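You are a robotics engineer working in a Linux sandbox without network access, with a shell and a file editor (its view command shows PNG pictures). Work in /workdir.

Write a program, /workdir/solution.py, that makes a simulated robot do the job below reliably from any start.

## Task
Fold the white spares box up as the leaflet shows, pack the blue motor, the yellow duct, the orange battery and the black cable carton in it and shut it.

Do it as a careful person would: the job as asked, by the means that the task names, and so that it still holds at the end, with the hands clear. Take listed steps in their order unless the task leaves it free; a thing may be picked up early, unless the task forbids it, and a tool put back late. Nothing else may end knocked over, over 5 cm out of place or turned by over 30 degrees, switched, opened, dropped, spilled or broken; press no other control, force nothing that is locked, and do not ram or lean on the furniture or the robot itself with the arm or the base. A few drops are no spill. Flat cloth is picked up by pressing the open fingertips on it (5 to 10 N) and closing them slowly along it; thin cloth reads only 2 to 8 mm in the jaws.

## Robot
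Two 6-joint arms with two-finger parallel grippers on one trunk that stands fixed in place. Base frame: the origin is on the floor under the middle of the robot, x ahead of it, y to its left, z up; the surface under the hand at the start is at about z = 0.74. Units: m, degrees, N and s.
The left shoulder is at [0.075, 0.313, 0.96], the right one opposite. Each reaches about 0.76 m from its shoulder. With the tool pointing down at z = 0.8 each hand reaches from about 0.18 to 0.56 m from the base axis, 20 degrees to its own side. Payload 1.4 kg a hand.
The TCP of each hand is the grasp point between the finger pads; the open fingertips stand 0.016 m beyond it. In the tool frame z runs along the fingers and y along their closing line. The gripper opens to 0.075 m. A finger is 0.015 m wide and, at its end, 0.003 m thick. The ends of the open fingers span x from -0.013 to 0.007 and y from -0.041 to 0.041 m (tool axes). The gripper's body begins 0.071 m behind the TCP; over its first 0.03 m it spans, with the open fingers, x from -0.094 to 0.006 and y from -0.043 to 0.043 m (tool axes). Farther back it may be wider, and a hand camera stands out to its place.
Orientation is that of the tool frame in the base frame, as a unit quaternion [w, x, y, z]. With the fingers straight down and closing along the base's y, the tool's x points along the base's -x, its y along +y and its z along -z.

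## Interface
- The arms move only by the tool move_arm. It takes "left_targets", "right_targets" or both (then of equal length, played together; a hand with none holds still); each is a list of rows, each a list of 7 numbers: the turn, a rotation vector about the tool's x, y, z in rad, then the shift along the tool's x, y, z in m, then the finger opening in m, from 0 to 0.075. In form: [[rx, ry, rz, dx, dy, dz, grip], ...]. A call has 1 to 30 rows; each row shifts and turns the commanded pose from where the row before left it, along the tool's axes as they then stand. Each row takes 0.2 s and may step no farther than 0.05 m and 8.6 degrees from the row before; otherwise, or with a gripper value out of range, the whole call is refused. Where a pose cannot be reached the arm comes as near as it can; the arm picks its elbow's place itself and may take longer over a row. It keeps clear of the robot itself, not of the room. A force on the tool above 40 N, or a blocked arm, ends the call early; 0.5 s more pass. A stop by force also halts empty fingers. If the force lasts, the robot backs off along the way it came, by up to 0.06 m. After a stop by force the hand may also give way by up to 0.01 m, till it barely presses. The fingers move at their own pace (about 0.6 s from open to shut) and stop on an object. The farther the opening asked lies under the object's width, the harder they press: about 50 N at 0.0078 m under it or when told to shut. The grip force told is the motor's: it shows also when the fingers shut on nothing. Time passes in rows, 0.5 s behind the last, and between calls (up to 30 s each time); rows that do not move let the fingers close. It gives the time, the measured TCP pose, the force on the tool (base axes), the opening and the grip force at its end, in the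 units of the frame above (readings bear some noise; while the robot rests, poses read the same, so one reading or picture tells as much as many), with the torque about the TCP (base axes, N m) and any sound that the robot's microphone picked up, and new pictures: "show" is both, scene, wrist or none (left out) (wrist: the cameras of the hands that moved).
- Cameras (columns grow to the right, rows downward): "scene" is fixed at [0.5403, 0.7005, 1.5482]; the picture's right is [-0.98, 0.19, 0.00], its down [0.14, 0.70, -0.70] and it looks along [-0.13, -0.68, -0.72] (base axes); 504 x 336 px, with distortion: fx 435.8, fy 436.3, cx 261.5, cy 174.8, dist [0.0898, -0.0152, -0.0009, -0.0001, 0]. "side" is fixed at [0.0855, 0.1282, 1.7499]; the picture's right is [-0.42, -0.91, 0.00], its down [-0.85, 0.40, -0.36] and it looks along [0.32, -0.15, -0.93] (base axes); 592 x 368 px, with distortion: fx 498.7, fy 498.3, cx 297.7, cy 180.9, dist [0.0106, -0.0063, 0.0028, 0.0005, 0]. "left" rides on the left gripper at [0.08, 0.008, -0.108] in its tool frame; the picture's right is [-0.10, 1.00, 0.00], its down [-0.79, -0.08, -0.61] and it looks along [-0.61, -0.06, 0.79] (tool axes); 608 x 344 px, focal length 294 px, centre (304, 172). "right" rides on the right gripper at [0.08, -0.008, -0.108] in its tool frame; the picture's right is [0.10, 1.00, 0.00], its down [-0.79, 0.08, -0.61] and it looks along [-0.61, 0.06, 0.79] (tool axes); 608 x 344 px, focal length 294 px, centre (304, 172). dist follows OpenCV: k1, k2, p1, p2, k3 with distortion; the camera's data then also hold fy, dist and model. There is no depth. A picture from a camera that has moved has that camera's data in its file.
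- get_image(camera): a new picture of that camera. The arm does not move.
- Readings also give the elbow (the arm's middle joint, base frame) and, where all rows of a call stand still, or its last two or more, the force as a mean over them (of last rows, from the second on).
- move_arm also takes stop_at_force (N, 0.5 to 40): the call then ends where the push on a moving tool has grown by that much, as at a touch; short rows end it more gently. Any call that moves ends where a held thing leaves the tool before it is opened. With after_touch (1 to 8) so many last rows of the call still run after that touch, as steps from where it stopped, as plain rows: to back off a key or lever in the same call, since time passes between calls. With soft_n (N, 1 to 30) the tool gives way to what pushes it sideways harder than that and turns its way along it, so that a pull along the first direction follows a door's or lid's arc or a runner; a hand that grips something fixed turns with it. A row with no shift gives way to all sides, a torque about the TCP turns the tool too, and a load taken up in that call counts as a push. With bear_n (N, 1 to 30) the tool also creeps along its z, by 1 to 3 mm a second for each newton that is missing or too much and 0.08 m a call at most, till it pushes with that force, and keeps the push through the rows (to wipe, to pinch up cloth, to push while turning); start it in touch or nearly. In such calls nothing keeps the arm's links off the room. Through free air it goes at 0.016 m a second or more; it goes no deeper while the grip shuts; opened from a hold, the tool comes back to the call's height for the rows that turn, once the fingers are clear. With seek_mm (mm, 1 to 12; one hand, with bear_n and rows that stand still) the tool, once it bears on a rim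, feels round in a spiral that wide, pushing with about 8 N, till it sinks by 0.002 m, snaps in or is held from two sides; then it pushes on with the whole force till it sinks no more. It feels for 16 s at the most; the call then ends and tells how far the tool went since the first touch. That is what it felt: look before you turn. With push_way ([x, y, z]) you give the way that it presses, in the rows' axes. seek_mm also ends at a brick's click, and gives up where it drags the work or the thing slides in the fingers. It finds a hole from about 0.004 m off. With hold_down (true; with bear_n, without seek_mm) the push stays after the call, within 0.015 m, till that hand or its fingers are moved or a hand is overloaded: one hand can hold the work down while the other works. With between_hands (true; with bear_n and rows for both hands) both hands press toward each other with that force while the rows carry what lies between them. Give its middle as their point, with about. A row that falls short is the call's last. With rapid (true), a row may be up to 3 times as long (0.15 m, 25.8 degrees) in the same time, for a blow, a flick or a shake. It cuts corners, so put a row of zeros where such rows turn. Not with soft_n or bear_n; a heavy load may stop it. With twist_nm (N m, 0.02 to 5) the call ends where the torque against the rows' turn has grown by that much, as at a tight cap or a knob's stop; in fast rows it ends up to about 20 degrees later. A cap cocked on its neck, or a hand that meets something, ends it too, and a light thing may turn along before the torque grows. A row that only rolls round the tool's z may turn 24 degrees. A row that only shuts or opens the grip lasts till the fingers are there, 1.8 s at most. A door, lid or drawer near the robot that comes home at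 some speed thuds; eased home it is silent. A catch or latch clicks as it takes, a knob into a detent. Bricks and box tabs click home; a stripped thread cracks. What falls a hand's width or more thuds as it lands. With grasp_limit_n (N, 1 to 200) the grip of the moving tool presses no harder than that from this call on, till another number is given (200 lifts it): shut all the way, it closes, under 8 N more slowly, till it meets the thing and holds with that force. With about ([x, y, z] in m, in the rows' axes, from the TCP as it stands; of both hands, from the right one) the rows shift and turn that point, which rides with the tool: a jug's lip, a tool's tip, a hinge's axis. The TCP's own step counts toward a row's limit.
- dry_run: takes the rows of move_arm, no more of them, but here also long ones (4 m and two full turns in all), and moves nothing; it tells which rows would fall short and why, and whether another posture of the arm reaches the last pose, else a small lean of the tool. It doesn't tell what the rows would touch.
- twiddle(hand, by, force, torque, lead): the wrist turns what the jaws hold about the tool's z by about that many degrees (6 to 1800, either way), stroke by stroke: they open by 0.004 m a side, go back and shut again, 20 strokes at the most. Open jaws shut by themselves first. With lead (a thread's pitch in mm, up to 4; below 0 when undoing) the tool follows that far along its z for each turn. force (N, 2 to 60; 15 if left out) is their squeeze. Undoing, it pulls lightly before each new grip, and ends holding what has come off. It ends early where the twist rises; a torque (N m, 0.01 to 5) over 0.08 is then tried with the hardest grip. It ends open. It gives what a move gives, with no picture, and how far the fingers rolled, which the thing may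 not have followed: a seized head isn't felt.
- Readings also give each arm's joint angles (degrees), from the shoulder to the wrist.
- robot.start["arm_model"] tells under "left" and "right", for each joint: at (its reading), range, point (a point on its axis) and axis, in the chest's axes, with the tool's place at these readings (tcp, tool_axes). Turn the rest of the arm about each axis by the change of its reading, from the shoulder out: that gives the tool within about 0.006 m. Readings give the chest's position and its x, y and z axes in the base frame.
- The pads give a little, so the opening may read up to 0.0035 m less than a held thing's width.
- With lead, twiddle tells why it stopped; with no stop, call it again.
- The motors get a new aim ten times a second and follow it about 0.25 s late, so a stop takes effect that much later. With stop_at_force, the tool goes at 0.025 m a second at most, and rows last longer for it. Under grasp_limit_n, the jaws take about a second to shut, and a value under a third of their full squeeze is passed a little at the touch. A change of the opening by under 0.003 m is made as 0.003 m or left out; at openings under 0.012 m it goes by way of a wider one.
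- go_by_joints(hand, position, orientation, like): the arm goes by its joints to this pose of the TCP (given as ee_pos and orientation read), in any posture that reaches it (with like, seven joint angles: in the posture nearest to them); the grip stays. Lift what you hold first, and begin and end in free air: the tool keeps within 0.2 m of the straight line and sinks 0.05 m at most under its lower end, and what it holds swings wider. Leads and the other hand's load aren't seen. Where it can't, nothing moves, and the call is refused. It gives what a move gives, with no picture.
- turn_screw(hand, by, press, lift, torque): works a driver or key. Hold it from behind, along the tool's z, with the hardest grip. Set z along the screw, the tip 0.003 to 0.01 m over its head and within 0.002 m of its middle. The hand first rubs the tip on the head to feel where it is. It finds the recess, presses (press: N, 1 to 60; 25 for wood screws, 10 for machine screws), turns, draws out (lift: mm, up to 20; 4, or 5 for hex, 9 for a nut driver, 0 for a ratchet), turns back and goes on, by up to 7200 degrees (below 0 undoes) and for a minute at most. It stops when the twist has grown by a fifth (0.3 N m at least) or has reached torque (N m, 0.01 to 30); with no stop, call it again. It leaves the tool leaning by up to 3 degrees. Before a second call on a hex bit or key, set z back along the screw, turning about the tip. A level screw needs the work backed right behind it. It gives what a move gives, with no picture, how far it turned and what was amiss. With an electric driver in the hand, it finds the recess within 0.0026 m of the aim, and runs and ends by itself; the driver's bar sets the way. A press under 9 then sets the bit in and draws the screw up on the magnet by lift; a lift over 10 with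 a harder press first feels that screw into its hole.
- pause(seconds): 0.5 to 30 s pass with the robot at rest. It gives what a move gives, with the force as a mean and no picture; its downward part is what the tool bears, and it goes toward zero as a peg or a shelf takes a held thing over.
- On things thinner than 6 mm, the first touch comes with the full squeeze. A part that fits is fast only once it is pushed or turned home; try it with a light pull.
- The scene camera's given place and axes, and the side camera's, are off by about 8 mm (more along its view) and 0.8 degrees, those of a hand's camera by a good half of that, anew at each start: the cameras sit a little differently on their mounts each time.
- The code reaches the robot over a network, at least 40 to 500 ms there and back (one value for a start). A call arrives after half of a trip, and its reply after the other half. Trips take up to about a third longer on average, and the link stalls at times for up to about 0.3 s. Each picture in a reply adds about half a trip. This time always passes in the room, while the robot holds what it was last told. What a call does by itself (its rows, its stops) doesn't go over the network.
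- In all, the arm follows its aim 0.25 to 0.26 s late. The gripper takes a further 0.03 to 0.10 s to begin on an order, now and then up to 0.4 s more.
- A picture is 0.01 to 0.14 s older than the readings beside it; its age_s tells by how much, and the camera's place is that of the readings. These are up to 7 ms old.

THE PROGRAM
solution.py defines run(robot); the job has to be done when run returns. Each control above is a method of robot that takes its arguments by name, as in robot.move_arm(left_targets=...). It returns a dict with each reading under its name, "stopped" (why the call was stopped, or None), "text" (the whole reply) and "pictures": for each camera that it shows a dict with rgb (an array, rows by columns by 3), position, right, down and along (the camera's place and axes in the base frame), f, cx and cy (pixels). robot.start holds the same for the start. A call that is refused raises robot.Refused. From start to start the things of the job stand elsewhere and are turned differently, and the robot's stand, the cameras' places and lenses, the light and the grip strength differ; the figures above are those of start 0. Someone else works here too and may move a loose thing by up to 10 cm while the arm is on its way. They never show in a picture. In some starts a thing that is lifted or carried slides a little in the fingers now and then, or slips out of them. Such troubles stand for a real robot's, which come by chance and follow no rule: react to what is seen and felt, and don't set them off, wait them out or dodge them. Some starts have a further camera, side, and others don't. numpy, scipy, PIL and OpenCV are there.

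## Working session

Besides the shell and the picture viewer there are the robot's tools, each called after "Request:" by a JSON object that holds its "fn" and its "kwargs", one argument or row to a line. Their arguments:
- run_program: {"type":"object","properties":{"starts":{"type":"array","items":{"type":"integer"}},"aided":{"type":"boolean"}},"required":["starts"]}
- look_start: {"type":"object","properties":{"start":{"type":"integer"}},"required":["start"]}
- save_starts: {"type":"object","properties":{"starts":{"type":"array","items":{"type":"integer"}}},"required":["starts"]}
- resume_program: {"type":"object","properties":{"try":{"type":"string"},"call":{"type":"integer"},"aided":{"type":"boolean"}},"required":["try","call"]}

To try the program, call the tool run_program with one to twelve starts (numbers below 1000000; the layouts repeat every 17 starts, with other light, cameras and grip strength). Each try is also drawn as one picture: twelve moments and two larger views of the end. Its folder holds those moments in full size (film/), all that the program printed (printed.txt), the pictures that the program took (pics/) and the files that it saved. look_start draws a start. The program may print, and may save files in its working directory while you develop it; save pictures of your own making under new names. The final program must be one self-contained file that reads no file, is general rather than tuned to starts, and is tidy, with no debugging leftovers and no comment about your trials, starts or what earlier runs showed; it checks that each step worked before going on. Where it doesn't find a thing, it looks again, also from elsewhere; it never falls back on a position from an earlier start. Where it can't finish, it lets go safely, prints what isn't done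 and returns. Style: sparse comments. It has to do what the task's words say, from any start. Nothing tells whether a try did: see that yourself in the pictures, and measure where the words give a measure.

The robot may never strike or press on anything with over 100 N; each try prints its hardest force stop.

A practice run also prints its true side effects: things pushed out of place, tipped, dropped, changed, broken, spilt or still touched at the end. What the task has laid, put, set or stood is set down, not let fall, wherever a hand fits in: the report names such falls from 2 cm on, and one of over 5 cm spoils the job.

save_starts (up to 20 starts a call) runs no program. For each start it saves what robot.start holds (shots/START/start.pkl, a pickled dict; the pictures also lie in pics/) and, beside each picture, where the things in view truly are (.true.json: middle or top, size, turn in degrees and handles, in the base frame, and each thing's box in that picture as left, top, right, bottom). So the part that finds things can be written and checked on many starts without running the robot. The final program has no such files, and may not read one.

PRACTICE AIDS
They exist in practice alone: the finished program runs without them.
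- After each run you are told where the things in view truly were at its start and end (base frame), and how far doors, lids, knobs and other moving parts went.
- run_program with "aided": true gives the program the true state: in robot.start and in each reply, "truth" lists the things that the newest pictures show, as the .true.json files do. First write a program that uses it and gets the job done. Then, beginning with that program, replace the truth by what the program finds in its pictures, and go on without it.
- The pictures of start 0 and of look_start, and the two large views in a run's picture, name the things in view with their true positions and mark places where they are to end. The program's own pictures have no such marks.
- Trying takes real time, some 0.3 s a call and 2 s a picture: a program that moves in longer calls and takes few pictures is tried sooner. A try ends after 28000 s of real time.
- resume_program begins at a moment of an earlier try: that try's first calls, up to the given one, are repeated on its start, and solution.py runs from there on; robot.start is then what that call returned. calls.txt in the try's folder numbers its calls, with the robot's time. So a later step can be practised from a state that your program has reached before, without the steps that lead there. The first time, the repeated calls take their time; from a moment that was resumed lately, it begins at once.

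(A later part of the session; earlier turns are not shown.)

View /workdir/runs/081_start87/film.png

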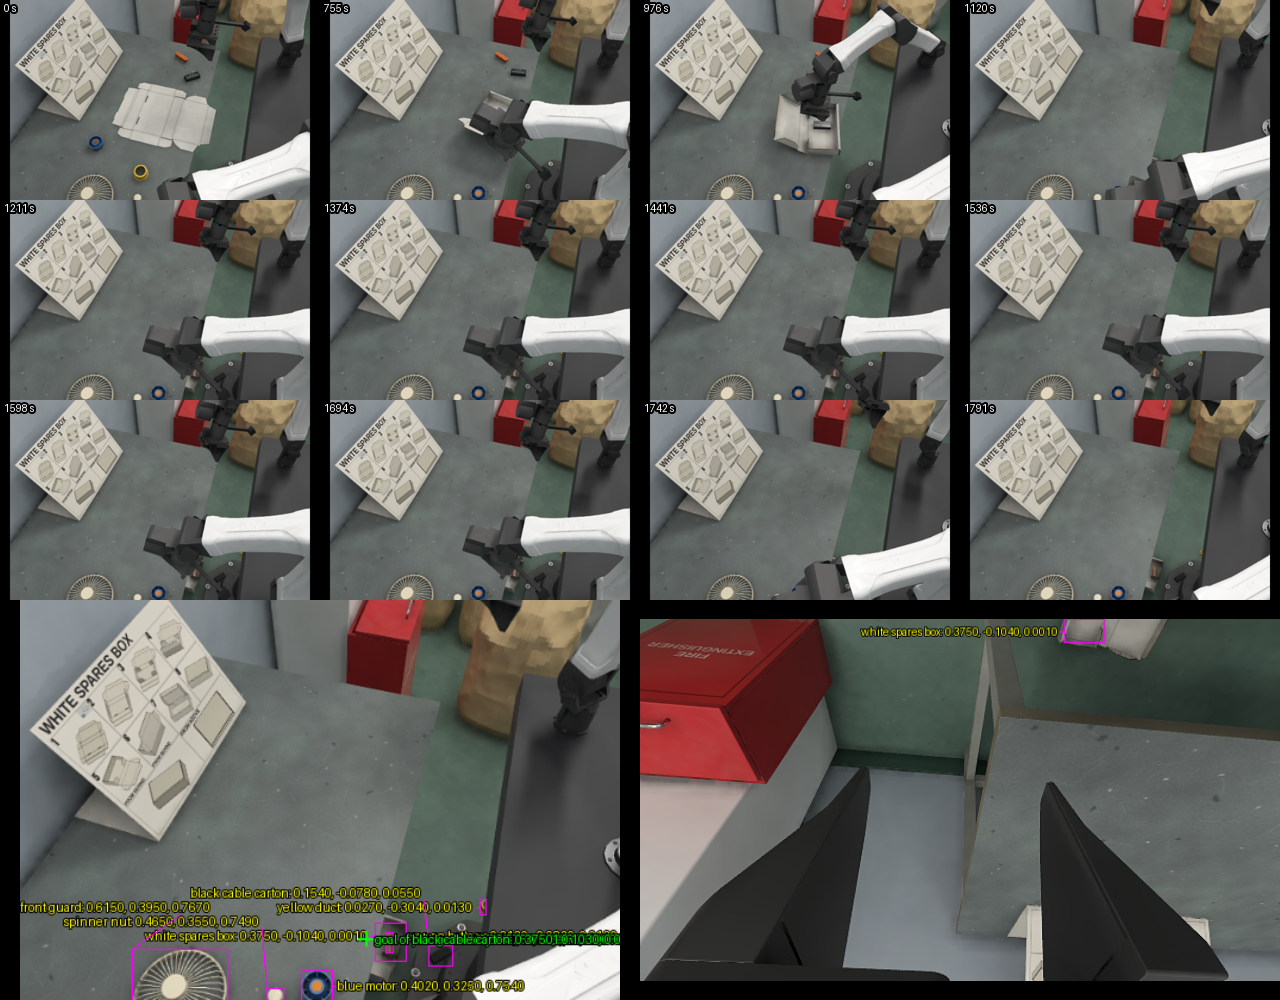

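```bash
cd /workdir; ls; wc -l src/*; ls runs | tail -15
```

```text
bak
dev
log.txt
mk.sh
old
pics
release.py
runs
shots
solution.py
src
start0
v
   173 src/a_kin.py
   381 src/b_rig.py
   127 src/c_box.py
   160 src/d_eye.py
   152 src/e_room.py
   230 src/f_survey.py
   627 src/g_skills.py
   284 src/h_job.py
  2134 total
080_start79
080_start83
080_start84
081_start100
081_start85
081_start87
081_start89
081_start90
081_start91
081_start93
081_start95
081_start96
081_start97
081_start98
081_start99
```

```bash
cd /workdir; cat src/h_job.py
```

```text
# ---- carrying the parts ----

def sight(rig, hand, name):
    if rig.rehearsing:
        return rig.parts[name]
    rig.pause(0.5)
    part = find_part(rig, [rig.view(camera) for camera in (*rig.eyes, hand.name)], name)
    rig.parts[name] = part or seek(rig, name)
    rig.expect(part, f'the {name} is not where it was')
    return part


def fit_in(rig, hand):
    """Rehearses whether the fingers and their load fit between the box's walls and what is packed."""
    if rig.rehearsing:
        balls = np.vstack([*hand.body()[:2], np.c_[at(hand.pose(), hand.load[:, :3]), hand.load[:, 3]]])
        balls = balls[balls[:, 2] > TABLE + 12]
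        things = [rig.box, *(Part(name, rig.box.pose @ pose) for name, pose in rig.packed.items())]
        rig.need(0.3 + min((thing.distance(balls[:, :3]) - balls[:, 3]).min() for thing in things) / 5, 'the fingers would not fit')


def pick(rig, name, hand, yaw, lean):
    was = rig.parts[name]
    grip, width = tool(at(was.pose, 7 * Z), yaw, lean), was.size[1]
    opening = min(width + (16 if boxed(rig, was.pose) else 36), 75)
    rig.travel({hand: up(grip @ shift(0, 0, -35), 35, opening), rig.other(hand): wide(rig.other(hand))})
    part = sight(rig, hand, name)
    moved = where(part.pose) - where(was.pose)
    rig.expect(np.hypot(*moved[:2]) < 15 and (part.round or abs(wrap(moved[2], 180)) < 12), f'the {name} has moved')
    grip = shift(*moved[:2], 0) @ grip
    rig.held = name
    close_in(rig, hand, up(grip, 30))
    rig.move({hand: [grip]}, 100)
    fit_in(rig, hand)
    rig.squeeze(hand, (width if part.round else part.size[2]) - 7)
    rig.expect(hand.grip + 2.5 < hand.gap < width + 5, f'the fingers missed the {name}')
    points = Part(name, inv(tool(7 * Z, 0, lean))).points()
    hand.load = np.c_[points, np.zeros(len(points))]
    return grip


def boxed(rig, pose):
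    return (np.abs(at(inv(rig.box.pose), pose[:3, 3])[:2]) < (95, 52)).all()


def put(rig, hand, name, end):
    """Carries a part low and sets it down; in the box, round ones are then drawn clear of where the wings come down."""
    inside = boxed(rig, end)
    lift(rig, hand, height=56 if inside or boxed(rig, hand.goal.pose) else 25)
    rig.travel({hand: up(end, 56 if inside else 25)})
    rig.settle(hand)
    rig.expect(hand.gap > hand.grip + 2, f'the {name} has slipped out')
    rig.move({hand: [up(end, 8)]}, 80)
    rig.move({hand: [Way(end, None, -1.5 * Z)]}, 30)
    NOTE(rig, 'down', (hand.pose() - end)[:3, 3], hand.gap)
    rig.expect((hand.pose() - end)[2, 3] < 13, f'something is under the {name}')
    fit_in(rig, hand)
    if inside and rig.parts[name].round:
        rig.move({hand: [Way(shift(6 * unit((rig.box.pose - end)[:3, 3] * (1, 1, 0))) @ end, None, -0.5 * Z)]}, 30)
    rig.move({hand: [hand.goal._replace(grip=KINDS[name].size[1] + 9)]}, 30)
    hand.load = np.zeros((0, 4))
    lift(rig, hand)


def carry(rig, name, hand, yaw, lean, target):
    start = pick(rig, name, hand, yaw, lean)
    try:
        put(rig, hand, name, target @ tool(7 * Z, 0, lean))
    except Trouble:
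        if len(hand.load) and hand.gap > hand.grip + 2 and not rig.rehearsing:
            put(rig, hand, name, start)
        else:
            rig.parts[name] = Part(name, spot(*hand.pose()[:2, 3], heading(hand.pose()[:3, 1]) + 90))
        raise
    rig.parts[name], rig.held = Part(name, target), None


def takes(rig, name, leans):
    """Hands and angles with which a part can be picked up, easy ones first; the jaws turn a bar that lies askew between them."""
    part, hard = rig.parts[name], []
    for lean in leans:
        for hand in sorted(rig.hands, key=lambda h: -h.side * part.pose[1, 3]):
            ahead = heading(part.pose[:3, 3] - hand.shoulder)
            along = ahead + wrap(where(part.pose)[2] - ahead, 180)
            yaws = ([ahead + a for a in (0, 25, -25, 50, -50, 80, -80)] if part.round else
                    [a + b for b in (0, 15, -15, 30, -30) for a in (along, along + 180)])
            how = rig.choose(pick, [(name, hand, yaw, lean) for yaw in yaws])
            if how and rig.rehearse(pick, *how)[0] > 0.7 and gist(how) not in rig.failed:
                yield how
            elif how:
                hard.append(how)
    yield from hard


def handy(rig, name):
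    """Whether a part can be picked up and lifted over the walls."""
    above = at(rig.parts[name].pose, 63 * Z)
    return any(hand.slack(Way(tool(above, yaw, lean))) > 4 for _, hand, yaw, lean in takes(rig, name, (10, 0, 20)))


def pack(rig, name):
    """A part that has fallen into the box stays there, unless it lies astray and can be taken again."""
    part, (x, y, yaw) = rig.parts[name], KINDS[name].berth
    ends, turns = ((x, -x), (0, 180, 20, -20, 160, 200)) if part.round else ((x,), (0, 180))
    berths = [rig.box.pose @ shift(x, y, CARD) @ turn(Z, yaw + more) for more in turns for x in ends]
    ways = ((*take, berth) for take in takes(rig, name, (10, 0, 20, 30)) for berth in berths)
    astray = min(Part(name, berth).distance(part.points()).max() for berth in berths) > 0.3 * part.size[1]
    if not boxed(rig, part.pose):
        rig.do(carry, ways)
    elif astray and len(rig.failed) < 4 and (how := rig.choose(carry, ways)):
        rig.attempt(carry, how)
    part = sight(rig, min(rig.hands, key=lambda h: abs(h.goal.pose[1, 3])), name)
    pose = inv(rig.box.pose) @ part.pose
    NOTE(rig, 'packed', where(pose))
    rig.expect(boxed(rig, part.pose), f'the {name} is not in the box')
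    rig.packed[name] = pose
    del rig.parts[name]


def park(rig, name, balls):
    """Sets a part down on bare table, clear of the balls; tells whether it could."""
    part, clear = rig.parts[name], np.ones(GRID.shape[:2], np.uint8)
    for ball, square in zip(balls, (balls[:, 3] + 12) ** 2 - (balls[:, 2] - TABLE - part.size[2]).clip(0) ** 2):
        if square > 0:
            cv2.circle(clear, tuple(map(int, cell(ball)[::-1])), round(np.sqrt(square) / CELL), 0, -1)
    spare = np.min([CELL * cv2.distanceTransform(clear, cv2.DIST_L2, 5), rig.room.apart - 15, apart_from(rig.box) - 10]
                   + [apart_from(other) - 20 for other in rig.parts.values() if other is not part], 0) - part.size[0] / 2
    free = rig.room.bare & rig.room.bears(FLOOR, 15 + part.size[0] / 2) & (spare > 5)

    def ways():
        for take in takes(rig, name, (10, 0, 20, 30, -20, 40, 48, -30)):
            hand, places = take[1], GRID[::4, ::4][free[::4, ::4]]
            reach = np.linalg.norm(places - hand.shoulder[:2], axis=1)
            cost = np.abs(reach - 340) + 0.6 * np.linalg.norm(places - part.pose[:2, 3], axis=1) - 4 * spare[cell(places)].clip(0, 20)
            for place in places[np.argsort(cost + 1e4 * (reach > 470))][:min(25, (reach <= 470).sum())]:
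                yield *take, spot(*place, heading(place - hand.shoulder[:2]))

    how = rig.choose(carry, ways())
    if how:
        rig.attempt(carry, how)
    return bool(how)


# ---- the job ----

TRIES = 24
Step = namedtuple('Step', 'what done skill homes')


def stale(rig, place, within):
    """Whether the step has been begun three times with the box about there."""
    return sum(np.hypot(*(place - old)[:2]) < within and abs(wrap(place[2] - old[2])) < within / 3 for old in rig.tried) > 2


def stations(rig, homes, again):
    """Places for the box about those that suit a step, the nearest first; stale ones come last, if at all."""
    now = where(rig.box.pose)
    offsets = (np.array(list(np.ndindex(17, 5, 5))) - (8, 2, 2)) * (11, 28, 10)
    places = np.vstack([home + offsets for home in homes])
    cost = np.linalg.norm(np.tile(offsets, (len(homes), 1)) * (1, 1, 2.5), axis=1)
    cost += 0.3 * np.linalg.norm(np.c_[places[:, :2] - now[:2], 2.5 * wrap(places[:, 2] - now[2])], axis=1)
    old = np.array([stale(rig, place, 40) for place in places])
    return [spot(*places[k]) for k in np.argsort(cost + 1e4 * old) if again or not old[k]]


def advance(rig, step):
    """Does a step where the box stands, or moves the box toward a place where it can be done."""
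    def there(rig, station):
        stand(rig, station)
        step.skill(rig)

    now = where(rig.box.pose)
    here = any(abs(wrap(home[2] - now[2])) < 32 for home in step.homes) and rig.rehearse(step.skill)[0]
    here *= 0.1 if stale(rig, now, 22) else 1
    places = stations(rig, step.homes, not here) if here < (0.35 if rig.tried else 0.65) else []
    rig.tried = rig.tried + [now] * (not rig.rehearsing)
    for _ in range(4):
        how = rig.choose(there, [(place,) for place in places])
        if how is None or rig.rehearse(there, *how)[0] < here + 0.15:
            break
        rest = (how[0] - rig.box.pose)[:3, 3]  # what a move leaves undone, the next one would leave as well
        move = mover(rig, shift(rest * (len(rig.tried) > 1 and np.linalg.norm(rest) < 14)) @ how[0])
        if move:
            NOTE(rig, 'move to', where(how[0]), move[0].__name__, move[1][1:])
            rig.attempt(*move)
            return look(rig)
        places = [place for place in places if np.abs(place - how[0])[:2, 3].max() > 25]
    if not here:
        raise Cramped(f'there is no room to {step.what}')
    NOTE(rig, step.what, here)
    step.skill(rig)


def fold_in_thought(rig):
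    rig.parts = {}
    for step in FOLDING[max(rig.stage - 1, 0):]:
        for _ in range(6):
            if step.homes and not step.done(rig):
                advance(rig, step)


def make_room(rig):
    """Parks the parts that would be in the way of the folding, or lie too far off to be packed."""
    balls = np.vstack([np.zeros((1, 4)), *rig.rehearse(fold_in_thought)[1]])
    awkward = [name for name, part in rig.parts.items()
               if name in JOB[rig.stage].what or (part.distance(balls[:, :3]) - balls[:, 3]).min() < 10 or not handy(rig, name)]
    NOTE(rig, 'awkward', awkward)
    for name in 2 * awkward:
        if name in awkward and park(rig, name, balls):
            NOTE(rig, 'parked', name, where(rig.parts[name].pose))
            awkward.remove(name)
    rig.tidy = True


def bent(least, *names):
    return lambda rig: min(rig.box.angles[name] for name in names) >= least


ACROSS, ALONG = [(392, 10, -90), (392, 10, 90)], [(390, -10, 0)]
FOLDING = [
    Step('make room', lambda rig: rig.tidy, make_room, None),
    Step('raise the sides', bent(88, *SIDES), fold_sides, [(392, 10, -90), (425, 10, 90)]),
    *(Step(f'fold in the ears of the {side}', bent(85, *ears(side)), lambda rig, side=side: rig.do(fold_ears, [(side, 0), (side, 15), (side, 28)]),
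           ACROSS) for side in SIDES),
    Step('roll in the front wall', lambda rig: rig.fixed, fold_front, [(410, 20, -18)]),
    Step('raise the lid', bent(22, 'back wall'), raise_lid, ALONG),
    Step('fold the left wing', bent(85, WINGS[0]), lambda rig: rig.do(fold_wing, [(WINGS[0], a) for a in (24, 30, 18)]), [(436, -55, 0)]),
    Step('fold the right wing', bent(85, WINGS[1]), lambda rig: rig.do(fold_wing, [(WINGS[1], a) for a in (30, 24, 36)]), [(365, -30, 32)]),
    Step('fold the flap', bent(40, 'flap'), lambda rig: rig.do(fold_flap, [(35,), (25,), (45,)]), [(380, 0, -15)])]
JOB = [
    Step('find the box and the parts', lambda rig: len(rig.parts) == len(KINDS), survey, None),
    *FOLDING,
    *(Step(f'pack the {name}', lambda rig, name=name: name in rig.packed, partial(pack, name=name), [(385, 30, -75)]) for name in KINDS),
    Step('shut the lid', lambda rig: tucked(rig.box, 8), shut_lid, [(372, -25, 15)])]


def let_go(rig):
    """Eases off, opens the fingers and draws both hands back."""
    order = sorted(rig.hands, key=lambda h: h.goal.force[2], reverse=True)
    for hand in order:
        rig.anchor(hand)
    for hand in order:
        pose, grip = hand.pose(), min(hand.gap + 14 * (hand.gap > hand.grip + 0.5), 75)
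        back = pose @ shift(0, 0, -40)
        for way in (Way(pose, grip), back, up(back, 40).pose):
            with suppress(Trouble):
                if pose[2, 3] < TABLE + 160:
                    rig.move({hand: [way if isinstance(way, Way) else hand.pose(hand.nearest(way))]}, 100)
        hand.load = np.zeros((0, 4))
    rig.held = None


def finish(rig, step):
    """Works at a step till it is seen to be done; tells whether it is."""
    trouble, rig.failed, rig.tried = None, [], []
    for _ in range(TRIES):
        try:
            if trouble and rig.stage:
                look(rig)
                if isinstance(trouble, Cramped):
                    make_room(rig)
            MARK(rig)
            if step.done(rig):
                return True
            trouble = None
            flat_flap = step is JOB[-1] and rig.box.angles['flap'] < 22 and not tucked(rig.box, 16)
            advance(rig, FOLDING[-1] if flat_flap else step) if step.homes else step.skill(rig)
        except Trouble as error:
            trouble = error
            print(f'Trying to {step.what}: {trouble}.')
            let_go(rig)
    return False


def run(robot):
    rig = RESUMED(robot)
    while rig.stage < len(JOB) and finish(rig, JOB[rig.stage]):
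        rig.stage += 1
    with suppress(Trouble):
        rig.travel({hand: wide(hand) for hand in rig.hands})
    undone = [step.what for step in JOB[rig.stage:]]
    print('Not done: ' + ', '.join(undone) + '.' if undone else 'The box is folded, packed and shut.')
```

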